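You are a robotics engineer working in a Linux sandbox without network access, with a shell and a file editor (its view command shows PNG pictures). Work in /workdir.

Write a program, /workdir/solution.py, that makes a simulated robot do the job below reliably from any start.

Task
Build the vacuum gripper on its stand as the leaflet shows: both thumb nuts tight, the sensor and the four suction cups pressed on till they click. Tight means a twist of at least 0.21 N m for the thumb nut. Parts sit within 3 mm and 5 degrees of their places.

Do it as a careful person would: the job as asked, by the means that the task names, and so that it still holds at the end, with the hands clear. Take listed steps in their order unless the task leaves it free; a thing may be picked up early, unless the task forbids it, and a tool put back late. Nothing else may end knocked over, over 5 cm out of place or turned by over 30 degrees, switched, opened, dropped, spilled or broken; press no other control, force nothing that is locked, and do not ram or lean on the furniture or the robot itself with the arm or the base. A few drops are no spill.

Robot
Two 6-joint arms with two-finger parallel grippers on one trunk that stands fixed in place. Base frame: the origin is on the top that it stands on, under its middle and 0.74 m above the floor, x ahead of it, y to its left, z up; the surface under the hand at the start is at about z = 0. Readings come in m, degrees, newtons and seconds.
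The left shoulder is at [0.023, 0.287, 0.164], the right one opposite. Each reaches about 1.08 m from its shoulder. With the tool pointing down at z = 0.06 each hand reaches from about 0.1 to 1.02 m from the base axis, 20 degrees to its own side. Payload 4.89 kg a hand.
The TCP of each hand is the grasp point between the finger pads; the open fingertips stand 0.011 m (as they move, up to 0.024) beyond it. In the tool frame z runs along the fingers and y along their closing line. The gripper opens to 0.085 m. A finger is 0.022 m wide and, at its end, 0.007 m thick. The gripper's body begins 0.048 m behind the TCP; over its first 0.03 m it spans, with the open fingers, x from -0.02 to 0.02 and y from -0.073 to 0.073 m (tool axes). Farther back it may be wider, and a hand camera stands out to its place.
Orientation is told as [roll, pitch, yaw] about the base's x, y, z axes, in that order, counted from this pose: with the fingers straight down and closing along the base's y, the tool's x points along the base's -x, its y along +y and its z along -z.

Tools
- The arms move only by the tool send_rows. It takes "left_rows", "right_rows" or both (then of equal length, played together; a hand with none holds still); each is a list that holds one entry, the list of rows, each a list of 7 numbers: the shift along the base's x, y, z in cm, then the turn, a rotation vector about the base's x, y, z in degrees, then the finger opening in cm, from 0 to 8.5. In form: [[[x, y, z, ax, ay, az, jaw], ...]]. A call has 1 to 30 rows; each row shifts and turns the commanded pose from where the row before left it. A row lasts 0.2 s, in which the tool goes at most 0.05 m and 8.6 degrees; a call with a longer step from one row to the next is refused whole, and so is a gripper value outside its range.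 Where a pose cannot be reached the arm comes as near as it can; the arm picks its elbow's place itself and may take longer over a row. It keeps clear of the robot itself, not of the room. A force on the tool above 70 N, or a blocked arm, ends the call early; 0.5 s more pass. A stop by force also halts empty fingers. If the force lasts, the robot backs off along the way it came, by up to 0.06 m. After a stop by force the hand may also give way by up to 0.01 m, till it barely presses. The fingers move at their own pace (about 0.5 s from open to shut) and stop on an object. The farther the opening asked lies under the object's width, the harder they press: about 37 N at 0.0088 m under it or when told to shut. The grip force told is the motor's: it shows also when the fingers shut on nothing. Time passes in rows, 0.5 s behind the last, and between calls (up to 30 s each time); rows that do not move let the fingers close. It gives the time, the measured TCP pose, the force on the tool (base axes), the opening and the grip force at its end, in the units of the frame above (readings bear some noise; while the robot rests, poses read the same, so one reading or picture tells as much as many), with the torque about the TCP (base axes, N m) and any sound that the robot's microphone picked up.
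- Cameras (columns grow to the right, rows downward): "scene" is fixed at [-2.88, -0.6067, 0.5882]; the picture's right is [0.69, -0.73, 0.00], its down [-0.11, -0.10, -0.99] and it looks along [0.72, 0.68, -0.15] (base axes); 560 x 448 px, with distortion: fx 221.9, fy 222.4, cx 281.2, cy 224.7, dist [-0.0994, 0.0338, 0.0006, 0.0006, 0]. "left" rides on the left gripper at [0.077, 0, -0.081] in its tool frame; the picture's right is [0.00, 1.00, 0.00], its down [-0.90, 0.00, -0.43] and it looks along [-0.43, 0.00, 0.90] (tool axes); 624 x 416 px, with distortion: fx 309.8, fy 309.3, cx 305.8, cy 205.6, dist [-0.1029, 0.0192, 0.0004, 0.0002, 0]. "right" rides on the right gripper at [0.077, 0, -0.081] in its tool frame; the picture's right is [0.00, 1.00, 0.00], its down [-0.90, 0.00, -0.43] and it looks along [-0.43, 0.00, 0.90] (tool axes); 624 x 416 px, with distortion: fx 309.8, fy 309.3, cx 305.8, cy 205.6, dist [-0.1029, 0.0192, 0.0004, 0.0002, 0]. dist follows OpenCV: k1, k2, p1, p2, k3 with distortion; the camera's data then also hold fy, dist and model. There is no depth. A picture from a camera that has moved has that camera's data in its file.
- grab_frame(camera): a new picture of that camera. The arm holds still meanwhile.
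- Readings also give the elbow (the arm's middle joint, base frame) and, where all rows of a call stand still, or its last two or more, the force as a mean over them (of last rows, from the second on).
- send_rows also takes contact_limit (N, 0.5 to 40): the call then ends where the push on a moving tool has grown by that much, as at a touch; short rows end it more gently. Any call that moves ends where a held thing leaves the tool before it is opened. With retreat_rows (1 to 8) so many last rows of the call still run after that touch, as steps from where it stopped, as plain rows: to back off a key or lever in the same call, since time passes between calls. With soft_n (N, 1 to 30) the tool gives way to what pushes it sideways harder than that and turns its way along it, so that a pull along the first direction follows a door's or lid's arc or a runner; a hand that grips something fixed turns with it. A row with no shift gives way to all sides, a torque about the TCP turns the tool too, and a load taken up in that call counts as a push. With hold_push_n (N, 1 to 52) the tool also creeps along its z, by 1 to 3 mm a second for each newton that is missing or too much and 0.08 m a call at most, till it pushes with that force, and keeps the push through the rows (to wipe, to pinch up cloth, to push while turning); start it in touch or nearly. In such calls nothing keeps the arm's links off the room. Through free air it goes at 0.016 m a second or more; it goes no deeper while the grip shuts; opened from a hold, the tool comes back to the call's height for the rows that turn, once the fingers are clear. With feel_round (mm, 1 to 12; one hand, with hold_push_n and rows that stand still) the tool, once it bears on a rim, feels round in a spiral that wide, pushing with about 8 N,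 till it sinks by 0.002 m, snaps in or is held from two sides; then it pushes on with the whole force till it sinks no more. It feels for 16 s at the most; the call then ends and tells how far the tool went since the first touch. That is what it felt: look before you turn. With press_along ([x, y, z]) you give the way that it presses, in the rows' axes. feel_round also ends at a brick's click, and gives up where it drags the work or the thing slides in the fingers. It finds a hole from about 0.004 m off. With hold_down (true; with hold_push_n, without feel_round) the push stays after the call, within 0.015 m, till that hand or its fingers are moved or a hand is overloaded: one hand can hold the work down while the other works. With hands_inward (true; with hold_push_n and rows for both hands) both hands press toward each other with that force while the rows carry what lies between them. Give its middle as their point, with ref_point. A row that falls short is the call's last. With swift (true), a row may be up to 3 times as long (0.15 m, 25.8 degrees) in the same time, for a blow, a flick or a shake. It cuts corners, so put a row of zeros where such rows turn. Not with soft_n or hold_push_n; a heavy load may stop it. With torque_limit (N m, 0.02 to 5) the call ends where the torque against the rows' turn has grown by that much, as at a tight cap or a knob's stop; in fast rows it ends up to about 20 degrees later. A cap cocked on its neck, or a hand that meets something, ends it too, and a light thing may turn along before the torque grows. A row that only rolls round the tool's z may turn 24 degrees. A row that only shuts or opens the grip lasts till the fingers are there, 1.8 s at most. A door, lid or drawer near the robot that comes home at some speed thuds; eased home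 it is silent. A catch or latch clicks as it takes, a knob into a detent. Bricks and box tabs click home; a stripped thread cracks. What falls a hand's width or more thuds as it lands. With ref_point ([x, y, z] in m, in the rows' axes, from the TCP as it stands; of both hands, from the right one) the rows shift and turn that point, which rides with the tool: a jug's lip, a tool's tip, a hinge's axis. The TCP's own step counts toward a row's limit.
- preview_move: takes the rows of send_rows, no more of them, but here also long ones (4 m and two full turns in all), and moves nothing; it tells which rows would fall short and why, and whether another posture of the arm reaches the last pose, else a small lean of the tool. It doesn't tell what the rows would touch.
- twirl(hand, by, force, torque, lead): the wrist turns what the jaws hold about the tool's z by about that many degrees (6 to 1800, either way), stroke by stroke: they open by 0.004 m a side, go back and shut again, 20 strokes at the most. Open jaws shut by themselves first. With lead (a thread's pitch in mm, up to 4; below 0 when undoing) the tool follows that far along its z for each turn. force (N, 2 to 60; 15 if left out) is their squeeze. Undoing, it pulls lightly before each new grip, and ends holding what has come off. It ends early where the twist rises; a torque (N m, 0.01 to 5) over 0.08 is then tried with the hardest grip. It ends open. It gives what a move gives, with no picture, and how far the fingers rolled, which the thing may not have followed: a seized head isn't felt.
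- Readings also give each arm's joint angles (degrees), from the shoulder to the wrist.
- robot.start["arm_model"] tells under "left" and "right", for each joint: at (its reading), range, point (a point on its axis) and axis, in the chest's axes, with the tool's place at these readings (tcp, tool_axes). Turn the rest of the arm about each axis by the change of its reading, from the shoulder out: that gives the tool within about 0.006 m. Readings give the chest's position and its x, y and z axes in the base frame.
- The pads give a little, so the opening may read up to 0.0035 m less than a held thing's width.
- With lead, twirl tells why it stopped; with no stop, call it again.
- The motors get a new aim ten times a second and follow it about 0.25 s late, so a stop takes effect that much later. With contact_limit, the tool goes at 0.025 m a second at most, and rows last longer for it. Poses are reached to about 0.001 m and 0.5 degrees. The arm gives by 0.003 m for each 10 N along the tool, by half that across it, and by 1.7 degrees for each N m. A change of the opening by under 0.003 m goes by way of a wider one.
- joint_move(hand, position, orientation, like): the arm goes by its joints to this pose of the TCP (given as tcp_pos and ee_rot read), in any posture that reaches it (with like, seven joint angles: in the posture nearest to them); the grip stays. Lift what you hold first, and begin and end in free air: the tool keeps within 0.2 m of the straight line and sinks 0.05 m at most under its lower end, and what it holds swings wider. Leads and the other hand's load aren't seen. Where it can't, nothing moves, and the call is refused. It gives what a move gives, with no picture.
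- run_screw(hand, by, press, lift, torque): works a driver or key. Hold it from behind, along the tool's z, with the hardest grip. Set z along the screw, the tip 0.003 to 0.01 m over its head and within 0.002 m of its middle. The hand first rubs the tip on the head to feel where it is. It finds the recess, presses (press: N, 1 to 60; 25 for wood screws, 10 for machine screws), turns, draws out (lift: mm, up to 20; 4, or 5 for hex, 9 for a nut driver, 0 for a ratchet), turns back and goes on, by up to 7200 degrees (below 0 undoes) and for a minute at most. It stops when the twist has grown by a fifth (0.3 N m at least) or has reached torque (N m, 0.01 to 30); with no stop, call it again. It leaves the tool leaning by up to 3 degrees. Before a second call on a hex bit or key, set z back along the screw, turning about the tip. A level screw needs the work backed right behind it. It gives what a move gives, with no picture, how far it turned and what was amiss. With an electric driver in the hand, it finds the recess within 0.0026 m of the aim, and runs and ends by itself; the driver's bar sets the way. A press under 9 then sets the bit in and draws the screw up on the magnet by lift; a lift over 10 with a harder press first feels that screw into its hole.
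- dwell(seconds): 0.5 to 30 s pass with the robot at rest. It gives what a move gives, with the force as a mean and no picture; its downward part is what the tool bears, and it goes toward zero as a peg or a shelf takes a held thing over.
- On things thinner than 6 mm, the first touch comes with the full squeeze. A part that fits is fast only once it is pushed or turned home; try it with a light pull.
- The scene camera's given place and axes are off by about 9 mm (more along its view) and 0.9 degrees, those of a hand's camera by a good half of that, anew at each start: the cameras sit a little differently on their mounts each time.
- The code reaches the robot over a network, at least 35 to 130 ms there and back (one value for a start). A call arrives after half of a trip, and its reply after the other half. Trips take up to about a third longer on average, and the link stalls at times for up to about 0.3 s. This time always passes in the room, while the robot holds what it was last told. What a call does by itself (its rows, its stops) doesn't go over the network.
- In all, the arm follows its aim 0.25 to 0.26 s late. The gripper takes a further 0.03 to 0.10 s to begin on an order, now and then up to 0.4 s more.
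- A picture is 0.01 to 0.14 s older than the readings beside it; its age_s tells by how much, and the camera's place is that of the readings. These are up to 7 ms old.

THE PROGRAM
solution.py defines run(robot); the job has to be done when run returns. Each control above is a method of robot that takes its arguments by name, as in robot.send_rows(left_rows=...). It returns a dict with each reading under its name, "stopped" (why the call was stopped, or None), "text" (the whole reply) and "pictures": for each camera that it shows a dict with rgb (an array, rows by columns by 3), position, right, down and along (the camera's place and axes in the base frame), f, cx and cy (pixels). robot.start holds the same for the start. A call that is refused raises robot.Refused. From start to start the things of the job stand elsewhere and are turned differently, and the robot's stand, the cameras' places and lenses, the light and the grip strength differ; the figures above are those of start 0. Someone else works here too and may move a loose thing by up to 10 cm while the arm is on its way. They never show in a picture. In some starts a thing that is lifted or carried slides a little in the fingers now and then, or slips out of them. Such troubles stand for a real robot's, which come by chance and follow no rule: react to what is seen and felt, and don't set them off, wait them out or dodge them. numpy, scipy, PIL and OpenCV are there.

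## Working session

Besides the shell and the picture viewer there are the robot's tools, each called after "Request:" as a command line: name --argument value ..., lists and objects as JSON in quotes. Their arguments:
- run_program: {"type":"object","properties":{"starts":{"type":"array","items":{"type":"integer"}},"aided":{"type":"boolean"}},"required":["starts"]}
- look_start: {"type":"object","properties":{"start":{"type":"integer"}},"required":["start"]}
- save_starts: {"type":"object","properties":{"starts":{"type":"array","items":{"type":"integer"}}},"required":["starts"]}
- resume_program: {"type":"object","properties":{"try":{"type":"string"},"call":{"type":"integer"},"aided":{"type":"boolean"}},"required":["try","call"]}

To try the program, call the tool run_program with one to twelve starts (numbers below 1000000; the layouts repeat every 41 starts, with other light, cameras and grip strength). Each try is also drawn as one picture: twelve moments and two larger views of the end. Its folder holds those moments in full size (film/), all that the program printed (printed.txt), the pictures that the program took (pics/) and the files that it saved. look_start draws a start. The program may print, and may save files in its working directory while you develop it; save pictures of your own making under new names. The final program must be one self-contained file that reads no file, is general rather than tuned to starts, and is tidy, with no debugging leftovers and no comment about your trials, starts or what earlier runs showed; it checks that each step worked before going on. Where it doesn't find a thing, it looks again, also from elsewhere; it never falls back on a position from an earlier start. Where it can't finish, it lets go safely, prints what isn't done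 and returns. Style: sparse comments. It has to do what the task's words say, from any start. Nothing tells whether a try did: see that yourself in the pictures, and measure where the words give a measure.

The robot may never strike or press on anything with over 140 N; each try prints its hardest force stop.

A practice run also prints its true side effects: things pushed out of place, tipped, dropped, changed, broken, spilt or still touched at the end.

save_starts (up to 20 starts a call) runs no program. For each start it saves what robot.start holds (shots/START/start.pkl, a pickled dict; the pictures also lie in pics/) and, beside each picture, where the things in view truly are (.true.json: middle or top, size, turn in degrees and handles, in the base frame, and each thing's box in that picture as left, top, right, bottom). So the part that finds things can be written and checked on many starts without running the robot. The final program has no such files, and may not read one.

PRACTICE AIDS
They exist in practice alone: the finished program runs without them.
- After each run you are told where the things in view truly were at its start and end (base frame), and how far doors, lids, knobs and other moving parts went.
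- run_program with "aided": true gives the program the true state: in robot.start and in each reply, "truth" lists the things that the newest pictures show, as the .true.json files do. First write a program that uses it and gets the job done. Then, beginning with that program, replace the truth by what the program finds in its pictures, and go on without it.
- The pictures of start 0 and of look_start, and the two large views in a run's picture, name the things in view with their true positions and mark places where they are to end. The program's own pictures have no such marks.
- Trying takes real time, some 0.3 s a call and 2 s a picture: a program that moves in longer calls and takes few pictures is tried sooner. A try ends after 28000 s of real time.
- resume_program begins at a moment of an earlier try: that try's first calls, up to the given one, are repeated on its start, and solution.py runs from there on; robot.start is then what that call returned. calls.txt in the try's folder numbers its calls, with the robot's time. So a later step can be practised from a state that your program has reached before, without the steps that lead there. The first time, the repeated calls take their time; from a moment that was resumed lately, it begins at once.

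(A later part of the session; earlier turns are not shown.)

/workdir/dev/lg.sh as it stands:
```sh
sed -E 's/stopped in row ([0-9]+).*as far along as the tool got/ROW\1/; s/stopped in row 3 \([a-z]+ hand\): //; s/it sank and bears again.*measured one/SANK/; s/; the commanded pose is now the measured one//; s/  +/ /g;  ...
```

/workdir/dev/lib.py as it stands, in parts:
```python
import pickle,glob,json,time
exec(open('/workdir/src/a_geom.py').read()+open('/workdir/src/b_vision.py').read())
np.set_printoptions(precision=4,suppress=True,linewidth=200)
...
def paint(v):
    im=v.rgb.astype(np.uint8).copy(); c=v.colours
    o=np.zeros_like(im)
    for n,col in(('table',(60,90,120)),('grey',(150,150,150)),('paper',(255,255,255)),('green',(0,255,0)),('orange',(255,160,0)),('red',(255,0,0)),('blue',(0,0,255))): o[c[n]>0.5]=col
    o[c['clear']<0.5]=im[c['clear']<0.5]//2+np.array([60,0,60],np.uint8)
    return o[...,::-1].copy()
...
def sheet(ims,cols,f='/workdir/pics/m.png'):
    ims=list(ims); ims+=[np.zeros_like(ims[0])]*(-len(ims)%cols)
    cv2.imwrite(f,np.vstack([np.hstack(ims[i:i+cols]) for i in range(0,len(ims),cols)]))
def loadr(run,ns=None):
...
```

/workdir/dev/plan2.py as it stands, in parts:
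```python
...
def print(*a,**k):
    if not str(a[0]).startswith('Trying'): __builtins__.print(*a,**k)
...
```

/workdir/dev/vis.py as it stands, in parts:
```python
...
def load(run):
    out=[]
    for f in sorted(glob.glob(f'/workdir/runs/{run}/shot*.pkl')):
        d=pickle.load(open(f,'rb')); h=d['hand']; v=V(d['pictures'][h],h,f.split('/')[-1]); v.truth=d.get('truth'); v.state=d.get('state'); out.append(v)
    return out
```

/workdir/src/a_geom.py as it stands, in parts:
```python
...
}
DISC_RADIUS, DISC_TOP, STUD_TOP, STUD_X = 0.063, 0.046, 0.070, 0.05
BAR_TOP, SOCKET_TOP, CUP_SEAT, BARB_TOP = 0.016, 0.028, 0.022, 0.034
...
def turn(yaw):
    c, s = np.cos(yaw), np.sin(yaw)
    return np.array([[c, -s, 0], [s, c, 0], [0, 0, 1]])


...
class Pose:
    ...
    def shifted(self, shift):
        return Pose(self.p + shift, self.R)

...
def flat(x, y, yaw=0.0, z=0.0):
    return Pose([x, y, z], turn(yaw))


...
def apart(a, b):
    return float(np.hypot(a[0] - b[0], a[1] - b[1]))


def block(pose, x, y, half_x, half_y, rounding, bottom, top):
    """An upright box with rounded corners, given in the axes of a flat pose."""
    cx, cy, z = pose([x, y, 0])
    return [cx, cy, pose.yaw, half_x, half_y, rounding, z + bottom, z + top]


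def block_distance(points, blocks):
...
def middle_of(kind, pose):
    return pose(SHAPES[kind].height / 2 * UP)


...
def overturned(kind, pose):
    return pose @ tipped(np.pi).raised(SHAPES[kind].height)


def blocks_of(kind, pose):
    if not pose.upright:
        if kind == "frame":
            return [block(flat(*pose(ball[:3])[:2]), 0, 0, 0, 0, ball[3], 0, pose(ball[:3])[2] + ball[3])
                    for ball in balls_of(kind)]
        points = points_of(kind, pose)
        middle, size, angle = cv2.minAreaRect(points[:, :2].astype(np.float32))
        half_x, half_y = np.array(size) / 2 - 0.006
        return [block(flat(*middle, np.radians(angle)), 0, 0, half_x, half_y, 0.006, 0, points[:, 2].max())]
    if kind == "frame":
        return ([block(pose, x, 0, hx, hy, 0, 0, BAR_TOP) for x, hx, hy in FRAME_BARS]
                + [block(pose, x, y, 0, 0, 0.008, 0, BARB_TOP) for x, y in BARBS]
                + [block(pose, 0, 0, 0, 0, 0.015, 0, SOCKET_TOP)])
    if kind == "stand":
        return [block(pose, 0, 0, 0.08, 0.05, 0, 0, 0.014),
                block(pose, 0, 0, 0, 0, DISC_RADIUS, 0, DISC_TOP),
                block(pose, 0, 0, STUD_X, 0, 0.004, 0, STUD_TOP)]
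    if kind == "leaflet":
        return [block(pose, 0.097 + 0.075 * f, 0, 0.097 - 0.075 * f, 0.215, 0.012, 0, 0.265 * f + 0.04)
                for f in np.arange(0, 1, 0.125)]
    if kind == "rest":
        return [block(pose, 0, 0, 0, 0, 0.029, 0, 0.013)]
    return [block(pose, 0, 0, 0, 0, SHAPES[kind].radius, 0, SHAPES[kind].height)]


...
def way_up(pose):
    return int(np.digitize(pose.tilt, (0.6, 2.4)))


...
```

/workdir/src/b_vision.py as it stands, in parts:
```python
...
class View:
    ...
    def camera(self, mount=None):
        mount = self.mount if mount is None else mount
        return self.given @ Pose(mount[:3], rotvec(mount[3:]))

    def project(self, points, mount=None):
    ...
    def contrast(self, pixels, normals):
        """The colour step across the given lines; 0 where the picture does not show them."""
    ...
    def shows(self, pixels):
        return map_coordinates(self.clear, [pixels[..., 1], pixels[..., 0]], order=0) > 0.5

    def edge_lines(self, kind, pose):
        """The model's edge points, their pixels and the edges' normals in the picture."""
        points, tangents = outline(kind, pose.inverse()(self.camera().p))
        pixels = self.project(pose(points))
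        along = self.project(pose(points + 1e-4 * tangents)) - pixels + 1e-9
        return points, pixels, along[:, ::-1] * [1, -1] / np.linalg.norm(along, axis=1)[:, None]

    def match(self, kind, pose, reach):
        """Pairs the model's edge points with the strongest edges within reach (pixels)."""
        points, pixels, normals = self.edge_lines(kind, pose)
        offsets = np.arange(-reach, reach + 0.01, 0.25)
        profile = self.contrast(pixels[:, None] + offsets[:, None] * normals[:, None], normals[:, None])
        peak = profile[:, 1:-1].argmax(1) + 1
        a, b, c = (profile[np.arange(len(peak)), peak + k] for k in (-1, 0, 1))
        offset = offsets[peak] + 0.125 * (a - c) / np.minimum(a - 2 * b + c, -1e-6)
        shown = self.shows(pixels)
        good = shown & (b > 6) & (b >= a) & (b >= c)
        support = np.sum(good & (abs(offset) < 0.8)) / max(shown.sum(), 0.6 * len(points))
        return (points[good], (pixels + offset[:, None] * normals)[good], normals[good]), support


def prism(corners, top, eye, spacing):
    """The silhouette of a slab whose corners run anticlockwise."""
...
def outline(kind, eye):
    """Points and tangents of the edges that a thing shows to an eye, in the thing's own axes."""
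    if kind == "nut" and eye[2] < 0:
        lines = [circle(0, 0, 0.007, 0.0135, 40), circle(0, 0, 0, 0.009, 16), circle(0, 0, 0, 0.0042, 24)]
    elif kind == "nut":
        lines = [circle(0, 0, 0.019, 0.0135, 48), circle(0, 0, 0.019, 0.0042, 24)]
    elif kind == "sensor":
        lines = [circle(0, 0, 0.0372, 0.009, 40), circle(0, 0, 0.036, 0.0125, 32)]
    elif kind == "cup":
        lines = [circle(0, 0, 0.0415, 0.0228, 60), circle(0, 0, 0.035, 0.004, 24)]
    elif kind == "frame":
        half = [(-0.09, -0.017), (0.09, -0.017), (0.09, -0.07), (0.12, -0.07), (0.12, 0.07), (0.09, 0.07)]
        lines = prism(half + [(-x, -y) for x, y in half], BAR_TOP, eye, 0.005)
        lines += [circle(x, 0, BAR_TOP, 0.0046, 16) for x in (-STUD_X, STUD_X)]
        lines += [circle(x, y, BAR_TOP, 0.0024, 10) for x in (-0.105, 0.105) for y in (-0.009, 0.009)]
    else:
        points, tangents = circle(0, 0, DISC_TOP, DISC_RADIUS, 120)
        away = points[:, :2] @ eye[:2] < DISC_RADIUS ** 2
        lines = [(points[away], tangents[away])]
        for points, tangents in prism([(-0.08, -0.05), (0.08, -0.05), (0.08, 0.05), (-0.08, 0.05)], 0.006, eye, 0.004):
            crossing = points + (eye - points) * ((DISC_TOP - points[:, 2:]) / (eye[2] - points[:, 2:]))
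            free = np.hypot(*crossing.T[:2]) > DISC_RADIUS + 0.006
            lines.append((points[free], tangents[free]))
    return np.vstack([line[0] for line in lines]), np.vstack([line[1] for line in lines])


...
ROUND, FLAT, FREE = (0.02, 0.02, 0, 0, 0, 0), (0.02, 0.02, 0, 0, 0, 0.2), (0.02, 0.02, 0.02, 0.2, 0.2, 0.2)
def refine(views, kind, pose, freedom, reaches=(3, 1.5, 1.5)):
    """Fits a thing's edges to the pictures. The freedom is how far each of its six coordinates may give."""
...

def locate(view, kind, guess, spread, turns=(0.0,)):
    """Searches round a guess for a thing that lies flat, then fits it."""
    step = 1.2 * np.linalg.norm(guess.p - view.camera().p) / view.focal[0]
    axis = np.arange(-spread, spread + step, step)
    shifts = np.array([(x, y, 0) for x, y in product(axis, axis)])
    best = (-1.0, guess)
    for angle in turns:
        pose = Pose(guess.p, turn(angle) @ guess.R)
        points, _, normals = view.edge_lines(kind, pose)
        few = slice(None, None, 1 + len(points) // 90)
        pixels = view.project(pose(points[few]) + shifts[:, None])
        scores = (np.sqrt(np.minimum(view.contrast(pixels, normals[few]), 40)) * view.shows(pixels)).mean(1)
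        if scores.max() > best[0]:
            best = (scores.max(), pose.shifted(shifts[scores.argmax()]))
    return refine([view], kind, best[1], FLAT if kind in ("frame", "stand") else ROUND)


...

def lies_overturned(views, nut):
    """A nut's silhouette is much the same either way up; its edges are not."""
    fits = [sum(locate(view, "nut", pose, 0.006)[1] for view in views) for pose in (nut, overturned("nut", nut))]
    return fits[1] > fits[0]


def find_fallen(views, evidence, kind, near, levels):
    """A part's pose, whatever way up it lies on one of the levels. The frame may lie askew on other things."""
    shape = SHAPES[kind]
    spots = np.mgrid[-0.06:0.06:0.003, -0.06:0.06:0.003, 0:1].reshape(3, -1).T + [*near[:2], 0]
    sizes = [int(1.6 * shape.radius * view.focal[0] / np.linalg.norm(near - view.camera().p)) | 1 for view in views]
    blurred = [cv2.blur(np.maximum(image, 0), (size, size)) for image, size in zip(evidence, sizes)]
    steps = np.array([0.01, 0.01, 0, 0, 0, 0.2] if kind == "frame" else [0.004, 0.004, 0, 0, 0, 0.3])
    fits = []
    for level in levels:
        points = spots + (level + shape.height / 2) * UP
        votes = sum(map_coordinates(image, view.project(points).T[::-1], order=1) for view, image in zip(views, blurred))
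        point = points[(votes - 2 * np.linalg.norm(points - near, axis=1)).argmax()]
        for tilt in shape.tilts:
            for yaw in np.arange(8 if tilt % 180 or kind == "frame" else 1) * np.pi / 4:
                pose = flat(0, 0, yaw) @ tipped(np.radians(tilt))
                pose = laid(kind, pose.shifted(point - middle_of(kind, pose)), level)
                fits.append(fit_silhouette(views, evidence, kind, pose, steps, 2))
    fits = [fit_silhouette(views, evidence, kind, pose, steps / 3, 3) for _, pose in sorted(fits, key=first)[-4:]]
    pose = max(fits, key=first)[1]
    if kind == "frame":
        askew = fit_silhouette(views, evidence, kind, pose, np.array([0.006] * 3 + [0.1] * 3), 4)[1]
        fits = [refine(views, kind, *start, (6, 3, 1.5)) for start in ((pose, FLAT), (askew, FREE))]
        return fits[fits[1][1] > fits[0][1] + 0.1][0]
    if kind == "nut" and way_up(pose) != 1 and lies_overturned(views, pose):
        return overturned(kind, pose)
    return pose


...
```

```bash
cd /workdir && grep -H "left the tool\|slipped\|shifted" runs/02[0-3]*/log.txt | grep -v DROP | cut -c1-170 | grep -v "023_" ; W=140 sh dev/lg.sh runs/021_start3/log.txt | sed -n '/STEP the sensor/,$p' | head -40; W=200 sh dev/lg.sh runs/024_start0/log.txt | tail -n 42 | head -30; cat dev/plan.py
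```

```text
runs/021_start2/log.txt:[166] TROUBLE the sensor slipped out of the fingers
runs/021_start2/log.txt:[167]   ! None stopped in row 2 (right hand): the held thing left the tool; the commanded pose is now the measured one
runs/022_start5/log.txt:[65]   ! None stopped in row 6 (left hand): the held thing left the tool; the commanded pose is now the measured one
runs/022_start5/log.txt:[65] T the cup slipped out of the fingers
runs/022_start5/log.txt:[168] T the nut slipped out of the fingers
runs/022_start5/log.txt:[169]   ! None stopped in row 1 (left hand): the held thing left the tool; the commanded pose is now the measured one
[140] STEP the sensor 545.9 [('c', 9, -5), ('c', 17, -28), ('s', 35, -15), ('c', 26, -52), ('c', 35, -41)]
[146] frame [0.0003 -0.0002 0. 0. 0. -0.0006] 0.818359375
[148] measure sensor [0.3543 -0.1453 0. ] [0.3538 -0.1434 0. ] 0.94
[150] measure sensor [0.3538 -0.1434 0. ] [0.3537 -0.1434 0. ] 0.92
[153] picked sensor right 0.0248 [0.0007 0. 0.0382]
[158] grip sensor 0.45 [1.5 -0.2 -0.9 0. 1.1 -0. ] 0.51 0.46
[160] over [0.4 0.6 9.4 0. 0.1 -0.1] [-1.0, -0.2, 0.5] ROW9 ['']
[161] ! snap SANK
[161] over [-0. 0.1 0.1 -0.2 0.2 0. ] [-0.2, 1.0, 0.4] SANK ['snap']
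[163] STEP suction cup 1 581.0 [('c', 9, -5), ('c', 17, -28), ('c', 26, -52), ('c', 35, -41)]
[165] measure cup [0.3467 -0.4082 0. ] [0.3478 -0.4095 0. ] 0.87
[167] measure cup [0.3478 -0.4095 0. ] [0.3476 -0.4095 0. ] 0.85
[170] picked cup right 0.0439 [0.0005 0. 0.0372]
[175] grip cup 0.07 [-0.1 -0. 0.1 0. -0. 0. ] 0.98 0.96
[182] ! snap ROW17
[182] over [-0.5 -0. 0. 0.2 -0.1 -0.2] [-0.1, 0.6, -0.9] ROW17 ['snap']
[183] over [-0.4 0.2 -0.3 0.6 0. 0.2] [-1.3, -1.3, 0.0] SANK ['']
[185] STEP suction cup 2 623.4 [('c', 9, -5), ('c', 17, -28), ('c', 27, -52)]
[191] measure cup [0.1652 -0.2824 0. ] [0.1651 -0.2806 0. ] 0.71
[193] measure cup [0.1651 -0.2806 0. ] [0.1653 -0.2804 0. ] 0.71
[196] picked cup left 0.045 [-0.0009 0. 0.0321]
[201] grip cup 2.37 [10.3 0.2 -5.9 0. 6.5 -0. ] 0.75 0.81
[208] TROUBLE the cup had to be gripped anew
[217] measure cup [0.39 -0.1485 0. ] [0.398 -0.1552 0. ] 0.8
[219] measure cup [0.398 -0.1552 0. ] [0.3978 -0.155 0. ] 0.77
[222] picked cup right 0.0455 [0.0007 0. 0.0343]
[227] grip cup 0.05 [0.2 -0. -0.1 0. 0.1 0. ] 0.9 0.9
[234] ! snap ROW18
[234] over [-0.6 -0.4 0.3 -0.2 -0.1 -0.2] [-3.2, 1.1, -0.4] ROW18 ['snap']
[235] over [-0.7 -0.4 0.2 0.1 -0.4 -0.3] [-0.8, 0.5, 0.3] SANK ['']
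[237] STEP suction cup 3 735.2 [('c', 9, -5), ('c', 27, -52)]
[241] measure cup [0.0873 -0.0465 0. ] [0.0884 -0.0474 0. ] 0.81
[243] measure cup [0.0884 -0.0474 0. ] [0.0887 -0.0472 0. ] 0.86
[246] picked cup left 0.0439 [-0.0054 0. 0.035 ]
[259] measure cup [0.2638 -0.2146 0. ] [0.2628 -0.2142 0. ] 0.76
[261] measure cup [0.2628 -0.2142 0. ] [0.2625 -0.2142 0. ] 0.79
[264] picked cup right 0.0451 [-0.0005 0. 0.0355]
[269] grip cup 0.22 [1.2 -0.1 -0.9 0. 0.6 0. ] 0.79 0.9
[273] over [0.1 0.2 8.5 0.1 -0.1 -0.1] [0.3, -0.4, 0.4] ROW10 ['']
[274] ! snap SANK
[445] truth [([0.393, 0.17, 0.013], 90, 31.0)]
[452] picked sensor left 0.0248 0.025 0
[458] put sensor 90 0 [0.392 0.17 0. ] -0.3 ROW23
[472] examine sensor [0.392 0.17 0.0125] 4 [0.3923 0.1713 0.0125] 90 125 0.72 True
[472] truth [([0.392, 0.171, 0.013], 90, 31.0)]
[479] picked sensor left 0.0247 0.025 0
[485] put sensor 90 0 [0.392 0.17 0. ] -0.2 ROW23
[499] examine sensor [0.392 0.17 0.0125] 4 [0.3957 0.1693 0.0125] 90 122 0.72 True
[499] truth [([0.395, 0.169, 0.013], 90, -150.0)]
[506] picked sensor left 0.0248 0.025 0
[512] put sensor 90 0 [0.392 0.17 0. ] -0.1 ROW23
[526] examine sensor [0.392 0.17 0.0125] 4 [0.3937 0.1703 0.0125] 90 124 0.71 True
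[526] truth [([0.394, 0.17, 0.012], 90, -150.0)]
[533] picked sensor left 0.0249 0.025 0
[539] put sensor 90 0 [0.392 0.17 0. ] 0.1 ROW23
[553] examine sensor [0.392 0.17 0.0125] 4 [0.3913 0.1693 0.0125] 90 123 0.71 True
[553] truth [([0.391, 0.169, 0.012], 90, -150.0)]
[553] TROUBLE the sensor cannot be gripped as it is needed
[566] picked sensor left 0.025 0.025 0
[572] put sensor 90 0 [0.392 0.17 0. ] -0.3 ROW23
[586] examine sensor [0.392 0.17 0.0125] 4 [0.3927 0.171 0.0125] 90 124 0.71 True
[586] truth [([0.392, 0.171, 0.012], 90, -149.0)]
[593] picked sensor left 0.0249 0.025 0
[599] put sensor 90 0 [0.392 0.17 0. ] -0.1 ROW23
[613] examine sensor [0.392 0.17 0.0125] 4 [0.391 0.1697 0.0125] 90 124 0.71 True
[613] truth [([0.391, 0.169, 0.012], 90, -150.0)]
[620] picked sensor left 0.0248 0.025 0
[626] put sensor 90 0 [0.392 0.17 0. ] 0.1 ROW23
[640] examine sensor [0.392 0.17 0.0125] 4 [0.393 0.1703 0.0125] 90 124 0.72 True
[640] truth [([0.393, 0.17, 0.012], 90, -150.0)]
exec(open('/workdir/dev/mock.py').read())
import sys
def LOG(*a): pass
def OFFSET(k): return np.zeros(3)
def truth(s):
    T={}
    for f in glob.glob(f'/workdir/shots/{s}/pics/*.true.json'):
        for t in json.load(open(f))['things']: T[(t['name'],tuple(t['centre']))]=t
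    for f in glob.glob(f'/workdir/runs/010_start{s}/shot*.pkl')+glob.glob(f'/workdir/runs/02[01]_start{s}/v0[0-4]*.pkl'):
        for t in pickle.load(open(f,'rb'))['truth'] or []: T[(t['name'],tuple(t['centre']))]=t
    return list(T.values())
class MJ(Job):
    def setup(s,T):
        s.furniture=[]; s.bare[:]=(GRID[...,0]>0)&(GRID[...,0]<0.7)&(abs(GRID[...,1])<0.7); s.picks=0; s.tr=[]
        for t in T:
            n,c,y=t['name'],t['centre'],np.radians(t['yaw'])
            if n=='sensor rest':
                s.stand=Thing('stand',flat(c[0]-0.105,c[1]+0.26,np.pi/2),loose=False); s.things.append(s.stand); s.furniture+=blocks_of('rest',flat(*c[:2]))
            elif n=='leaflet': s.furniture+=blocks_of('leaflet',flat(*c[:2],y+np.pi/2)@flat(-0.097,0))
            elif n=='parts bin': s.furniture.append(block(flat(*c[:2],y),0,0,0.056,0.085,0.015,0,0.085))
            else: s.things.append(Thing(n.split()[-1],flat(*c[:2],y)))
        for h in HANDS: s.shift(h,max(0.42-s.tool(h).p[2],0),jaw=OPEN)
    def look(s,h,**k): return None
    def note(s,v): pass
    def measure(s,hand,thing,spread): s.robot.hold[hand]=span(thing.kind,s.tool(hand).inverse()@thing.pose); return 0
    def look_at_load(s,h): s.picks+=1
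    def search(s,k,f=None): assert f
    def check_grip(s,h): return True
    def lower(s,h,goal,f): s.line(h,goal); return 0
    def feel(s,h,goal,f): s.sounds.append('snap'); return 0.005 if f==10 else 0
    def check_result(s):
        hand = min(HANDS, key=lambda h: apart(s.tool(h).p, s.frame.pose.p)); assert s.views_of(hand, s.frame.pose.p + BARB_TOP * UP, [(0, 15, 0.3, 0)])
    def measure_frame(s): s.frame.score=1
    def call(s,c,**k):
        if c=='twirl': s.state['fingers rolled']=0; s.set_jaws(k['hand'],0.044); return 'torque'
        return Job.call(s,c,**k)
    def recover(s): s.tr+=[str(sys.exc_info()[1])]*bool(sys.exc_info()[1]); Job.recover(s)
def trial(name,T):
    t0=time.time(); j=MJ(Mock()); j.setup(T); res='ok'
    try:
        for h in HANDS[::-1]:
            n=len(j.views_of(h,j.stand.pose.p+DISC_TOP*UP,CALIBRATION_SHOTS))
            if n<6: j.tr.append(f'{h} {n} views')
        for st in j.steps()[1:]: j.attempt(*st[1:])
        j.stand_back()
    except Trouble as e: res=f'FAIL {st[0]} '+str([(t.kind,t.pose.p[:2].round(3).tolist()) for t in j.things if t.loose])
    print(name,res,'picks',j.picks,'rows',j.robot.rows,'cpu',round(time.time()-t0),sorted(set(j.tr)),flush=True); return j
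def rand(seed):
    r=np.random.default_rng(seed)
    while True:
        T=truth(r.integers(1,13)); rest=[t for t in T if t['name']=='sensor rest'][0]['centre']; old=np.array([rest[0]-0.105,rest[1]+0.26])
        new=np.array([r.choice([0.145,0.195,0.245,0.295]),r.choice(np.arange(-0.2,0.21,0.05))])
        if min(apart(new+[-0.07,s*0.12],[0.06,s*0.42]) for s in(-1,1))<0.17: continue
        j=MJ(Mock()); out=[]
        for t in T:
            t=dict(t); c=np.array(t['centre'][:2])+new-old
            if t['name'] in('suction cup','thumb nut','carton sensor','gripper frame'): c+=r.normal(0,0.025,2); t['yaw']=r.uniform(0,360)
            t['centre']=c.tolist(); out.append(t)
        j.setup(out); ok=True
        for t in j.things:
            if t.loose:
                b=balls_of(t.kind); P=t.pose(b[:,:3])
                if (block_distance(P,j.blocks(t)[1:])-b[:,3]).min()<0.025 or min(apart(p,q)-rr for p in P for q,rr in(([0,0],0.1),([0.06,0.42],0.15),([0.06,-0.42],0.15)))<0 or P[:,0].min()<0.02 or abs(P[:,1]).max()>0.72: ok=False
        if ok: print('  stand',new,end=' '); return out
if __name__=='__main__':
    for s in sys.argv[1:]: trial(s,truth(s) if int(s)<100 else rand(int(s)))
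```

```bash
cd /workdir && (timeout 560 python3 dev/plan2.py 0 35 > /tmp/p2a.txt 2>&1 &  timeout 560 python3 dev/plan2.py 35 70 > /tmp/p2b.txt 2>&1; wait); cat /tmp/p2a.txt /tmp/p2b.txt | grep -c ok; cat /tmp/p2a.txt /tmp/p2b.txt | grep -v " ok " | cut -c1-220; ls runs/024_start8/film | head -20; cat dev/mock.py
```

```text
65
3 nut 90 rel [  5. -11.] gap 1.6 FAIL views 2 picks 0 cpu 3 ['the nut cannot be reached']
15 cup 180 rel [-6. 11.] gap 0.4 FAIL views 1 picks 1 cpu 30 ['no free way for the left arm']
28 cup 64 rel [-4. 14.] gap 1.1 FAIL views 4 picks 0 cpu 1 ['the cup cannot be reached']
34 nut 90 rel [  2. -12.] gap 1.6 FAIL views 3 picks 0 cpu 2 ['the nut cannot be reached']
46 cup 64 rel [-3. 15.] gap 0.6 FAIL views 4 picks 0 cpu 2 ['the cup cannot be reached']
00_0s.png
01_42s.png
02_84s.png
03_138s.png
04_198s.png
05_284s.png
06_442s.png
07_615s.png
08_811s.png
09_954s.png
10_1117s.png
11_1279s.png
import pickle,glob,json,time
exec(''.join(open(f).read() for f in sorted(glob.glob('/workdir/src/*.py'))))
np.set_printoptions(precision=3,suppress=True,linewidth=200)
class Mock:
    class Refused(Exception): pass
    def __init__(s,n=0):
        s.start=pickle.load(open(f'/workdir/shots/{n}/start.pkl','rb')); s.st={k:v for k,v in s.start.items() if k!='pictures'}; s.st['stopped']=None
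        s.arms={h:Arm(h,s.start) for h in HANDS}; s.rows=0; s.calls=0; s.hold={h:0 for h in HANDS}
    def send_rows(s,**k):
        s.st=dict(s.st); s.calls+=1
        for h in HANDS:
            if h+'_rows' not in k: continue
            P=Pose(s.st[h+'_tcp_pos'],Rotation.from_euler('xyz',s.st[h+'_ee_rot'],degrees=True).as_matrix()@tool_rotation(0))
            for r in k[h+'_rows'][0]:
                assert np.linalg.norm(r[:3])<=5 and np.linalg.norm(r[3:6])<=8.6,r
                P=P.stepped(np.r_[np.array(r[:3])/100,np.radians(r[3:6])]); s.rows+=1
            lim=s.arms[h].limits; s.arms[h].limits=lim+np.radians([-4,4]); q=s.arms[h].solve(P); s.arms[h].limits=lim; assert q is not None
            s.st[h+'_tcp_pos']=P.p.tolist(); s.st[h+'_ee_rot']=Rotation.from_matrix(P.R@tool_rotation(0)).as_euler('xyz',degrees=True).tolist()
            s.st[h+'_joint angles']=np.insert(np.degrees(q),2,0).tolist(); s.st[h+'_gripper_width']=max(r[6]/100,s.hold[h])
        return s.st
```

```bash
cd /workdir && cat > /tmp/a.py <<'E'
exec(open('/workdir/dev/lib.py').read())
vs=loadr('024_start8',range(386,406))
print([v.n for v in vs])
ims=[]
for v in vs[:4]:
    c=v.project(np.array([[0.26,-0.13,0.03]]))[0]; sc=2; half=130
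    M=np.array([[sc,0,-sc*(c[0]-half)],[0,sc,-sc*(c[1]-half)]]); ims.append(cv2.warpAffine(v.rgb[...,::-1].astype(np.uint8),M,(2*half*sc,)*2,flags=cv2.INTER_CUBIC)[::-1,::-1])
sheet(ims,2)
E
python3 /tmp/a.py; ls runs/024_start8 | grep -v "^v\|^cp"
```

```text
[394, 398, 402, 405]
calls.txt
film
film.png
log.txt
pics
printed.txt
solution.py
```

View /workdir/pics/m.png

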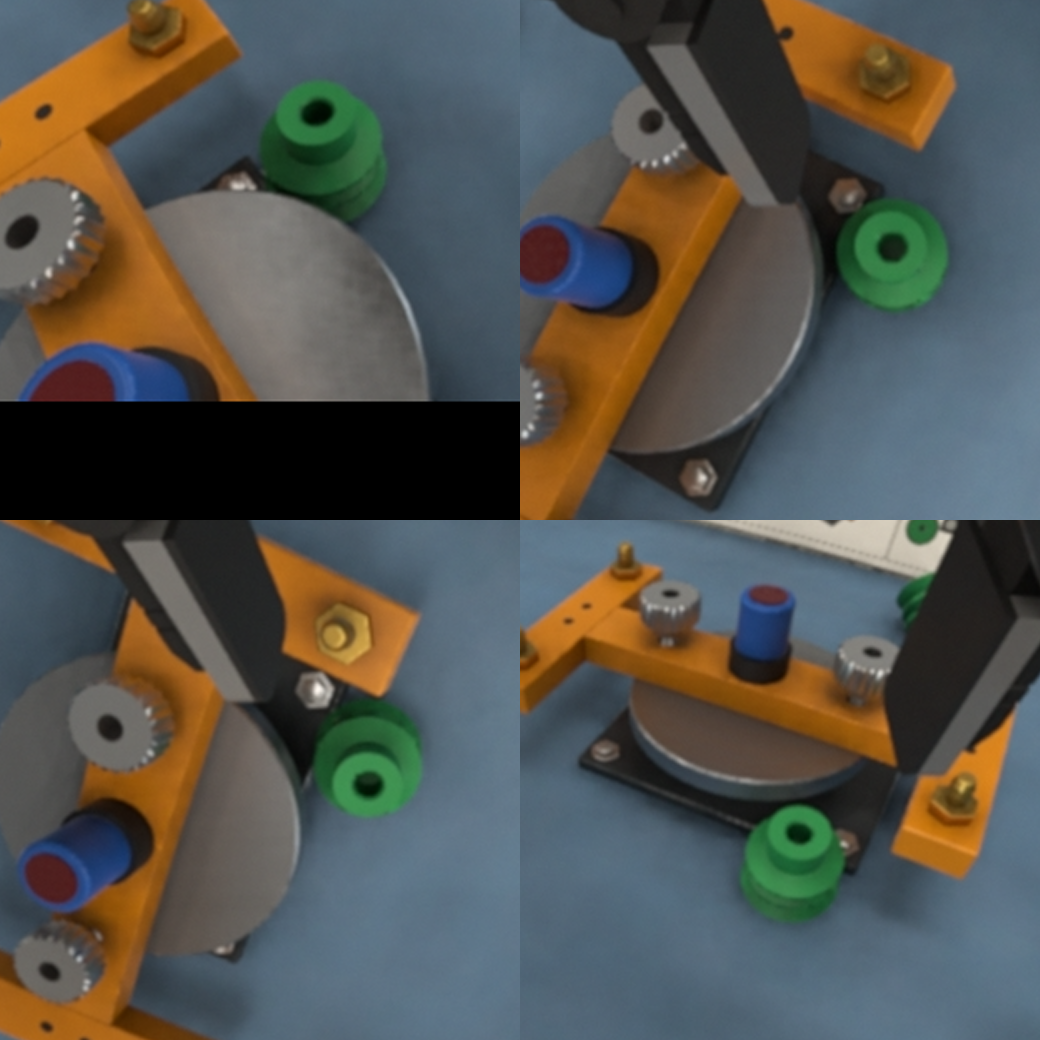

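```bash
cd /workdir && cat > /tmp/a.py <<'E'
exec(open('/workdir/dev/lib.py').read())
ims=[]
def crop(v,p,half=45,sc=4,im=None):
    c=v.project(np.array([p]))[0]
    M=np.array([[sc,0,-sc*(c[0]-half)],[0,sc,-sc*(c[1]-half)]]); return cv2.warpAffine(v.rgb[...,::-1].astype(np.uint8) if im is None else im,M,(2*half*sc,)*2,flags=cv2.INTER_CUBIC)[::-1,::-1]
for v in loadr('024_start8',[199,219,221]):
    p=[0.478,-0.37,0.015]; ims+=[crop(v,p),crop(v,p,im=paint(v))]
vs=loadr('024_start4',range(120,137)); print([v.n for v in vs],[ (t['centre'],t['tilt']) for t in vs[-1].truth if 'nut' in t['name']])
T=[t['centre'] for t in vs[-1].truth if 'nut' in t['name']]
for v in vs[-3:]:
    ims+=[crop(v,T[0]),crop(v,T[0],im=paint(v))]
sheet(ims,4)
E
python3 /tmp/a.py; grep -A1 "^\[136\] examine" runs/024_start4/log.txt
```

```text
[122, 125, 130, 133, 136] [([0.374, -0.133, 0.01], 0), ([0.238, -0.359, 0.01], 0)]
[136] examine nut [ 0.3527 -0.1067  0.0095] 5 [ 0.3744 -0.1307  0.0148] 90 -133 0.52 True
[136]    truth [([0.374, -0.133, 0.01], 0, 22.0)]
```

View /workdir/pics/m.png

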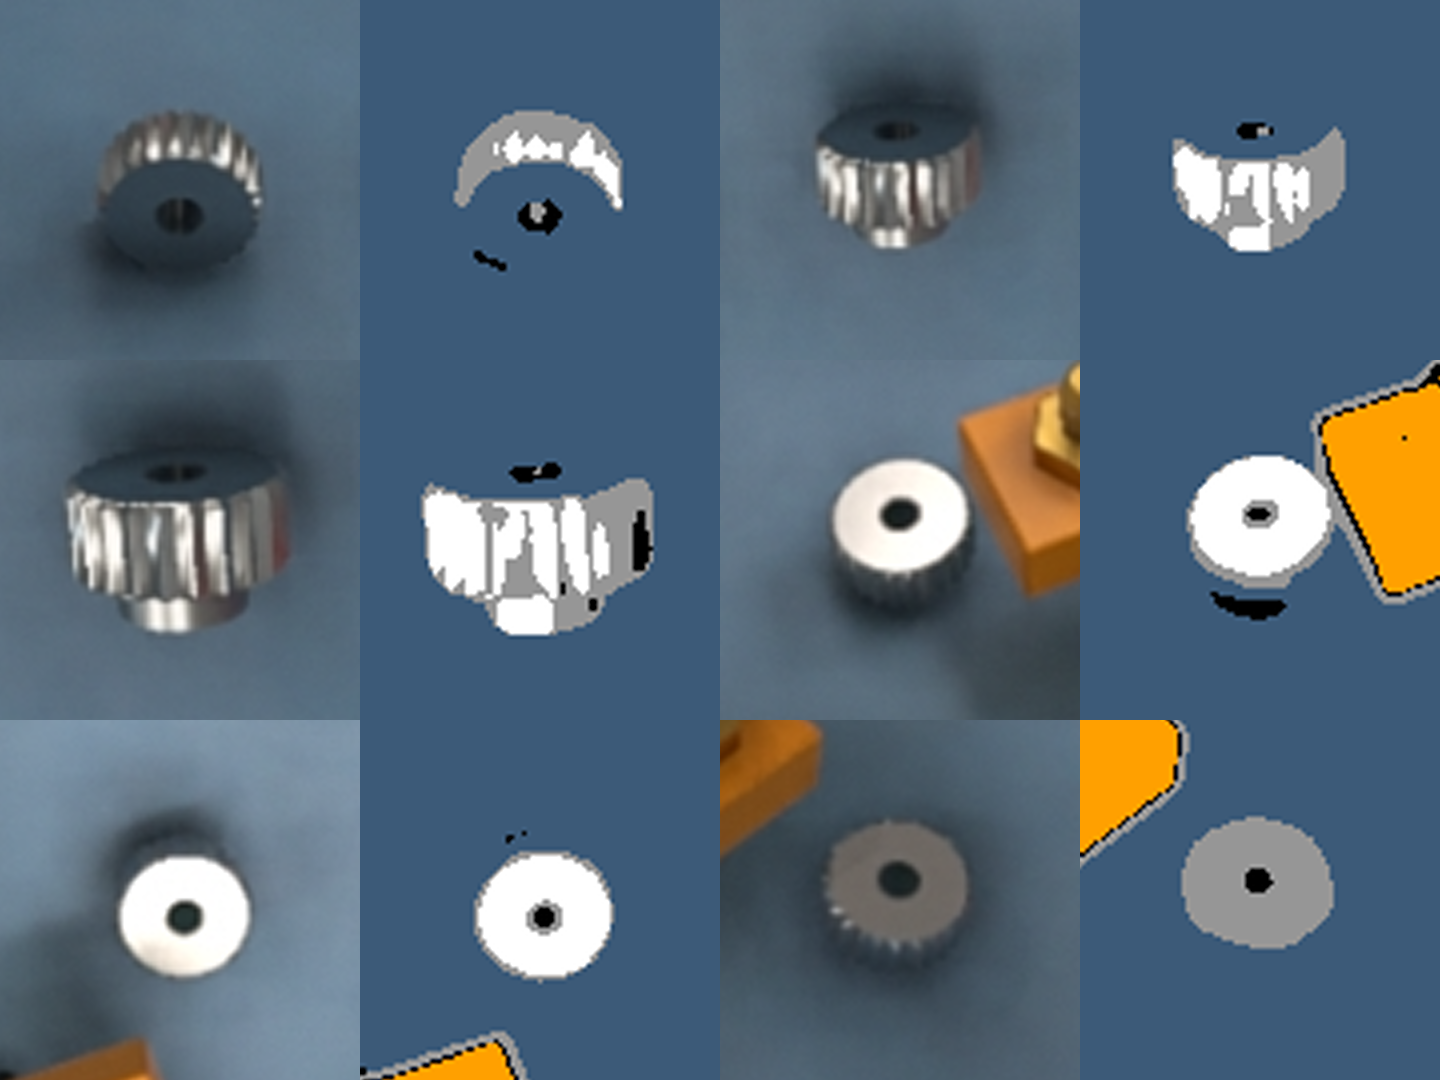

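```bash
cd /workdir && rm -rf bak/src_024 && cp -r src bak/src_024 && python3 - <<'E'
import re
def sub(f,a,b,n=1):
    s=open(f).read(); assert s.count(a)==n,(f,a,s.count(a)); open(f,'w').write(s.replace(a,b))
A,B,C,D=('src/a_geom.py','src/b_vision.py','src/c_robot.py','src/d_job.py')
# stand model
sub(A,"DISC_RADIUS, DISC_TOP, STUD_TOP, STUD_X = 0.063, 0.046, 0.070, 0.05","PLATE_TOP, DISC_RADIUS, DISC_TOP, STUD_TOP, STUD_X = 0.006, 0.063, 0.046, 0.070, 0.05")
sub(A,"""        return [block(pose, 0, 0, 0.08, 0.05, 0, 0, 0.014),
                block(pose, 0, 0, 0, 0, DISC_RADIUS, 0, DISC_TOP),
                block(pose, 0, 0, STUD_X, 0, 0.004, 0, STUD_TOP)]
""","""        return ([block(pose, 0, 0, 0.08, 0.05, 0, 0, PLATE_TOP), block(pose, 0, 0, 0, 0, 0.04, 0, DISC_TOP),
                 block(pose, 0, 0, 0, 0, DISC_RADIUS, 0.03, DISC_TOP)]
                + [block(pose, x, y, 0, 0, 0.008, 0, 0.014) for x, y in product((-0.068, 0.068), (-0.038, 0.038))]
                + [block(pose, x, 0, 0, 0, 0.004, DISC_TOP, STUD_TOP) for x in (-STUD_X, STUD_X)])
""")
sub(B,"""        for points, tangents in prism([(-0.08, -0.05), (0.08, -0.05), (0.08, 0.05), (-0.08, 0.05)], 0.006, eye, 0.004):
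""","""        plate = [(-0.08, -0.05), (0.08, -0.05), (0.08, 0.05), (-0.08, 0.05)]
        for points, tangents in prism(plate, PLATE_TOP, eye, 0.004):
""")
# edge scores
sub(B,"""    def match(self, kind, pose, reach):""",'''    def edge_scores(self, kind, pose, shifts):
        """How strong the picture's edges are along the model's, for each shift of it."""
        points, _, normals = self.edge_lines(kind, pose)
        few = slice(None, None, 1 + len(points) // 90)
        pixels = self.project(pose(points[few]) + shifts[:, None])
        return (np.sqrt(np.minimum(self.contrast(pixels, normals[few]), 40)) * self.shows(pixels)).mean(1)

    def match(self, kind, pose, reach):''')
sub(B,"""    step = 1.2 * np.linalg.norm(guess.p - view.camera().p) / view.focal[0]
    axis = np.arange(-spread, spread + step, step)
    shifts = np.array([(x, y, 0) for x, y in product(axis, axis)])
    best = (-1.0, guess)
    for angle in turns:
        pose = Pose(guess.p, turn(angle) @ guess.R)
        points, _, normals = view.edge_lines(kind, pose)
        few = slice(None, None, 1 + len(points) // 90)
        pixels = view.project(pose(points[few]) + shifts[:, None])
        scores = (np.sqrt(np.minimum(view.contrast(pixels, normals[few]), 40)) * view.shows(pixels)).mean(1)
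""","""    shifts = square(spread, 1.2 * np.linalg.norm(guess.p - view.camera().p) / view.focal[0])
    best = (-1.0, guess)
    for angle in turns:
        pose = Pose(guess.p, turn(angle) @ guess.R)
        scores = view.edge_scores(kind, pose, shifts)
""")
sub(B,"""def locate(view, kind, guess""",'''def square(spread, step):
    axis = np.arange(-spread, spread + step, step)
    return np.array([(x, y, 0) for x, y in product(axis, axis)])


def locate(view, kind, guess''')
sub(B,'''def lies_overturned(views, nut):
    """A nut's silhouette is much the same either way up; its edges are not."""
    fits = [sum(locate(view, "nut", pose, 0.006)[1] for view in views) for pose in (nut, overturned("nut", nut))]
    return fits[1] > fits[0]
''','''def find_flat_nut(views, near, levels, known):
    """The flat nut that the edges bear out best, and its support. Its metal mirrors whatever is round it."""
    fits = []
    for level in levels:
        upright, shifts = flat(*near[:2], z=level), square(0.06, 0.0015)
        shifts = shifts[block_distance(middle_of("nut", upright) + shifts, known) > 0.006]
        for pose in (upright, overturned("nut", upright)):
            scores = sum(view.edge_scores("nut", pose, shifts) for view in views)
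            fits.append(refine(views, "nut", pose.shifted(shifts[scores.argmax()]), ROUND))
    return max(fits, key=itemgetter(1))
''')
sub(B,"""    spots = np.mgrid[-0.06:0.06:0.003, -0.06:0.06:0.003, 0:1].reshape(3, -1).T + [*near[:2], 0]
""","""    spots = square(0.06, 0.003) + [*near[:2], 0]
""")
sub(B,"""    if kind == "nut" and way_up(pose) != 1 and lies_overturned(views, pose):
        return overturned(kind, pose)
""","")
E
cat >> dev/lib.py <<'E'
def loadcp(f):
    d,left=pickle.load(open(f,'rb')); seen={}
    class T: pass
    def dec(o):
        if isinstance(o,tuple):
            if o[0]=='Pose': return Pose(o[1],o[2])
            if o[0]=='tuple': return tuple(dec(v) for v in o[1])
            if o[1] not in seen:
                t=T(); t.__dict__.update(dec(o[2])); seen[o[1]]=t
            return seen[o[1]]
        if isinstance(o,dict): return {k:dec(v) for k,v in o.items()}
        if isinstance(o,list): return [dec(v) for v in o]
        return o
    return dec(d)
def examines(run):
    import re
    cps=sorted(int(f[-7:-4]) for f in glob.glob(f'/workdir/runs/{run}/cp*.pkl')); ns=sorted(int(f[-7:-4]) for f in glob.glob(f'/workdir/runs/{run}/v*.pkl'))
    for l in open(f'/workdir/runs/{run}/log.txt'):
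        m=re.match(r'\[(\d+)\] examine (\w+) \[([^\]]*)\] (\d+)',l)
        if m:
            n=int(m[1]); k=int(m[4]); i=ns.index(n)
            yield n,m[2],np.array(m[3].split(),float),ns[i-k+1:i+1],loadcp(f'/workdir/runs/{run}/cp{max(c for c in cps if c<n):03d}.pkl')
E
cat > dev/t14.py <<'E'
exec(open('/workdir/dev/lib.py').read())
import sys
for run in sys.argv[1:]:
  c=0
  for n,kind,p,ns,cp in examines(run):
    if kind!='nut':
        c+=1
        if c>3: continue
    vs=loadr(run,ns); t0=time.time()
    th=[t for t in cp['things'] if not(t.kind=='nut' and t.loose and apart(t.pose.p,p)<0.03)]
    known=cp['furniture']+[b for t in th for b in blocks_of(t.kind,t.pose)]
    near=apart(p,cp['stand'].pose.p)<0.17
    P,s=find_flat_nut(vs,p,[0,0.006,0.046,0.062,0.069] if near else [0],known)
    T=[(t['centre'],t['tilt']) for t in vs[-1].truth if 'nut' in t['name'] and apart(t['centre'],p)<0.1]
    print(run,n,kind,middle_of('nut',P).round(3),round(np.degrees(P.tilt)),round(s,2),[round(v.match('nut',P,1.5)[1],2) for v in vs],T,round(time.time()-t0),flush=True)
E
(python3 dev/t14.py 024_start0 024_start1 > /tmp/a.txt & python3 dev/t14.py 024_start4 024_start8 >/tmp/b.txt; wait); cat /tmp/a.txt /tmp/b.txt | sed 's/np.float64//g'
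```

```text
024_start0 136 nut [ 0.205 -0.342  0.01 ] 180 0.18 [(0.21), (0.21), (0.12)] [([0.187, -0.342, 0.015], 90)] 4
024_start0 208 nut [ 0.242 -0.136  0.01 ] 0 0.98 [(1.0), (1.0), (1.0), (0.92)] [([0.242, -0.136, 0.01], 0)] 5
024_start0 266 sensor [0.241 0.205 0.016] 0 0.31 [(0.32), (0.29), (0.38), (0.25)] [([0.245, 0.2, 0.078], 0), ([0.245, 0.1, 0.078], 0)] 15
024_start0 279 sensor [0.336 0.087 0.01 ] 0 0.28 [(0.18), (0.32), (0.38), (0.24)] [([0.245, 0.1, 0.078], 0)] 23
024_start0 303 sensor [0.386 0.156 0.016] 0 0.31 [(0.24), (0.31), (0.38)] [] 22
024_start1 117 nut [ 0.202 -0.206  0.01 ] 0 0.97 [(0.99), (1.0), (1.0), (0.89)] [([0.202, -0.206, 0.01], 0)] 7
024_start1 170 nut [ 0.464 -0.355  0.01 ] 0 0.9 [(0.81), (0.96), (1.0), (0.85)] [([0.464, -0.356, 0.01], 0)] 7
024_start1 313 cup [ 0.296 -0.055  0.016] 0 0.28 [(0.38), (0.21), (0.22), (0.31)] [([0.295, -0.05, 0.078], 0), ([0.295, 0.05, 0.078], 0)] 16
024_start1 335 cup [ 0.315 -0.057  0.072] 0 0.31 [(0.21), (0.31), (0.36), (0.38)] [([0.295, -0.05, 0.078], 0)] 16
024_start1 357 cup [ 0.317 -0.052  0.079] 180 0.32 [(0.28), (0.44), (0.36), (0.19)] [([0.295, -0.05, 0.078], 0)] 19
024_start4 136 nut [ 0.373 -0.133  0.01 ] 0 0.79 [(0.32), (0.99), (1.0), (0.79), (0.85)] [([0.374, -0.133, 0.01], 0)] 24
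024_start4 188 nut [ 0.372 -0.133  0.01 ] 0 0.97 [(0.86), (1.0), (1.0), (1.0)] [([0.373, -0.133, 0.01], 0)] 19
024_start4 329 cup [ 0.464 -0.054  0.016] 0 0.34 [(0.36), (0.49), (0.24), (0.29)] [] 17
024_start4 398 cup [ 0.434 -0.032  0.016] 0 0.34 [(0.38), (0.54), (0.17), (0.26)] [] 20
024_start4 426 cup [0.415 0.204 0.01 ] 0 0.32 [(0.36), (0.26), (0.46), (0.19)] [] 4
024_start8 119 nut [ 0.346 -0.166  0.016] 180 0.3 [(0.2), (0.21), (0.44), (0.36)] [([0.397, -0.295, 0.01], 0)] 25
024_start8 170 nut [ 0.437 -0.301  0.01 ] 180 0.88 [(0.76), (1.0), (0.88), (0.86)] [([0.437, -0.301, 0.01], 180)] 4
024_start8 197 nut [ 0.479 -0.369  0.01 ] 0 0.46 [(0.54), (0.47), (0.49), (0.33)] [([0.478, -0.37, 0.015], 90)] 5
024_start8 217 nut [ 0.48  -0.367  0.01 ] 0 0.43 [(0.38), (0.53), (0.26), (0.57)] [([0.478, -0.37, 0.015], 90)] 6
024_start8 287 sensor [ 0.301 -0.127  0.072] 0 0.3 [(0.19), (0.28), (0.44), (0.28)] [([0.295, -0.05, 0.078], 0), ([0.295, -0.15, 0.078], 0)] 14
024_start8 374 cup [ 0.503 -0.175  0.01 ] 180 0.17 [(0.31), (0.1), (0.04), (0.21)] [] 4
024_start8 405 cup [ 0.206 -0.162  0.016] 180 0.2 [(0.2), (0.16), (0.15), (0.28)] [] 15
```

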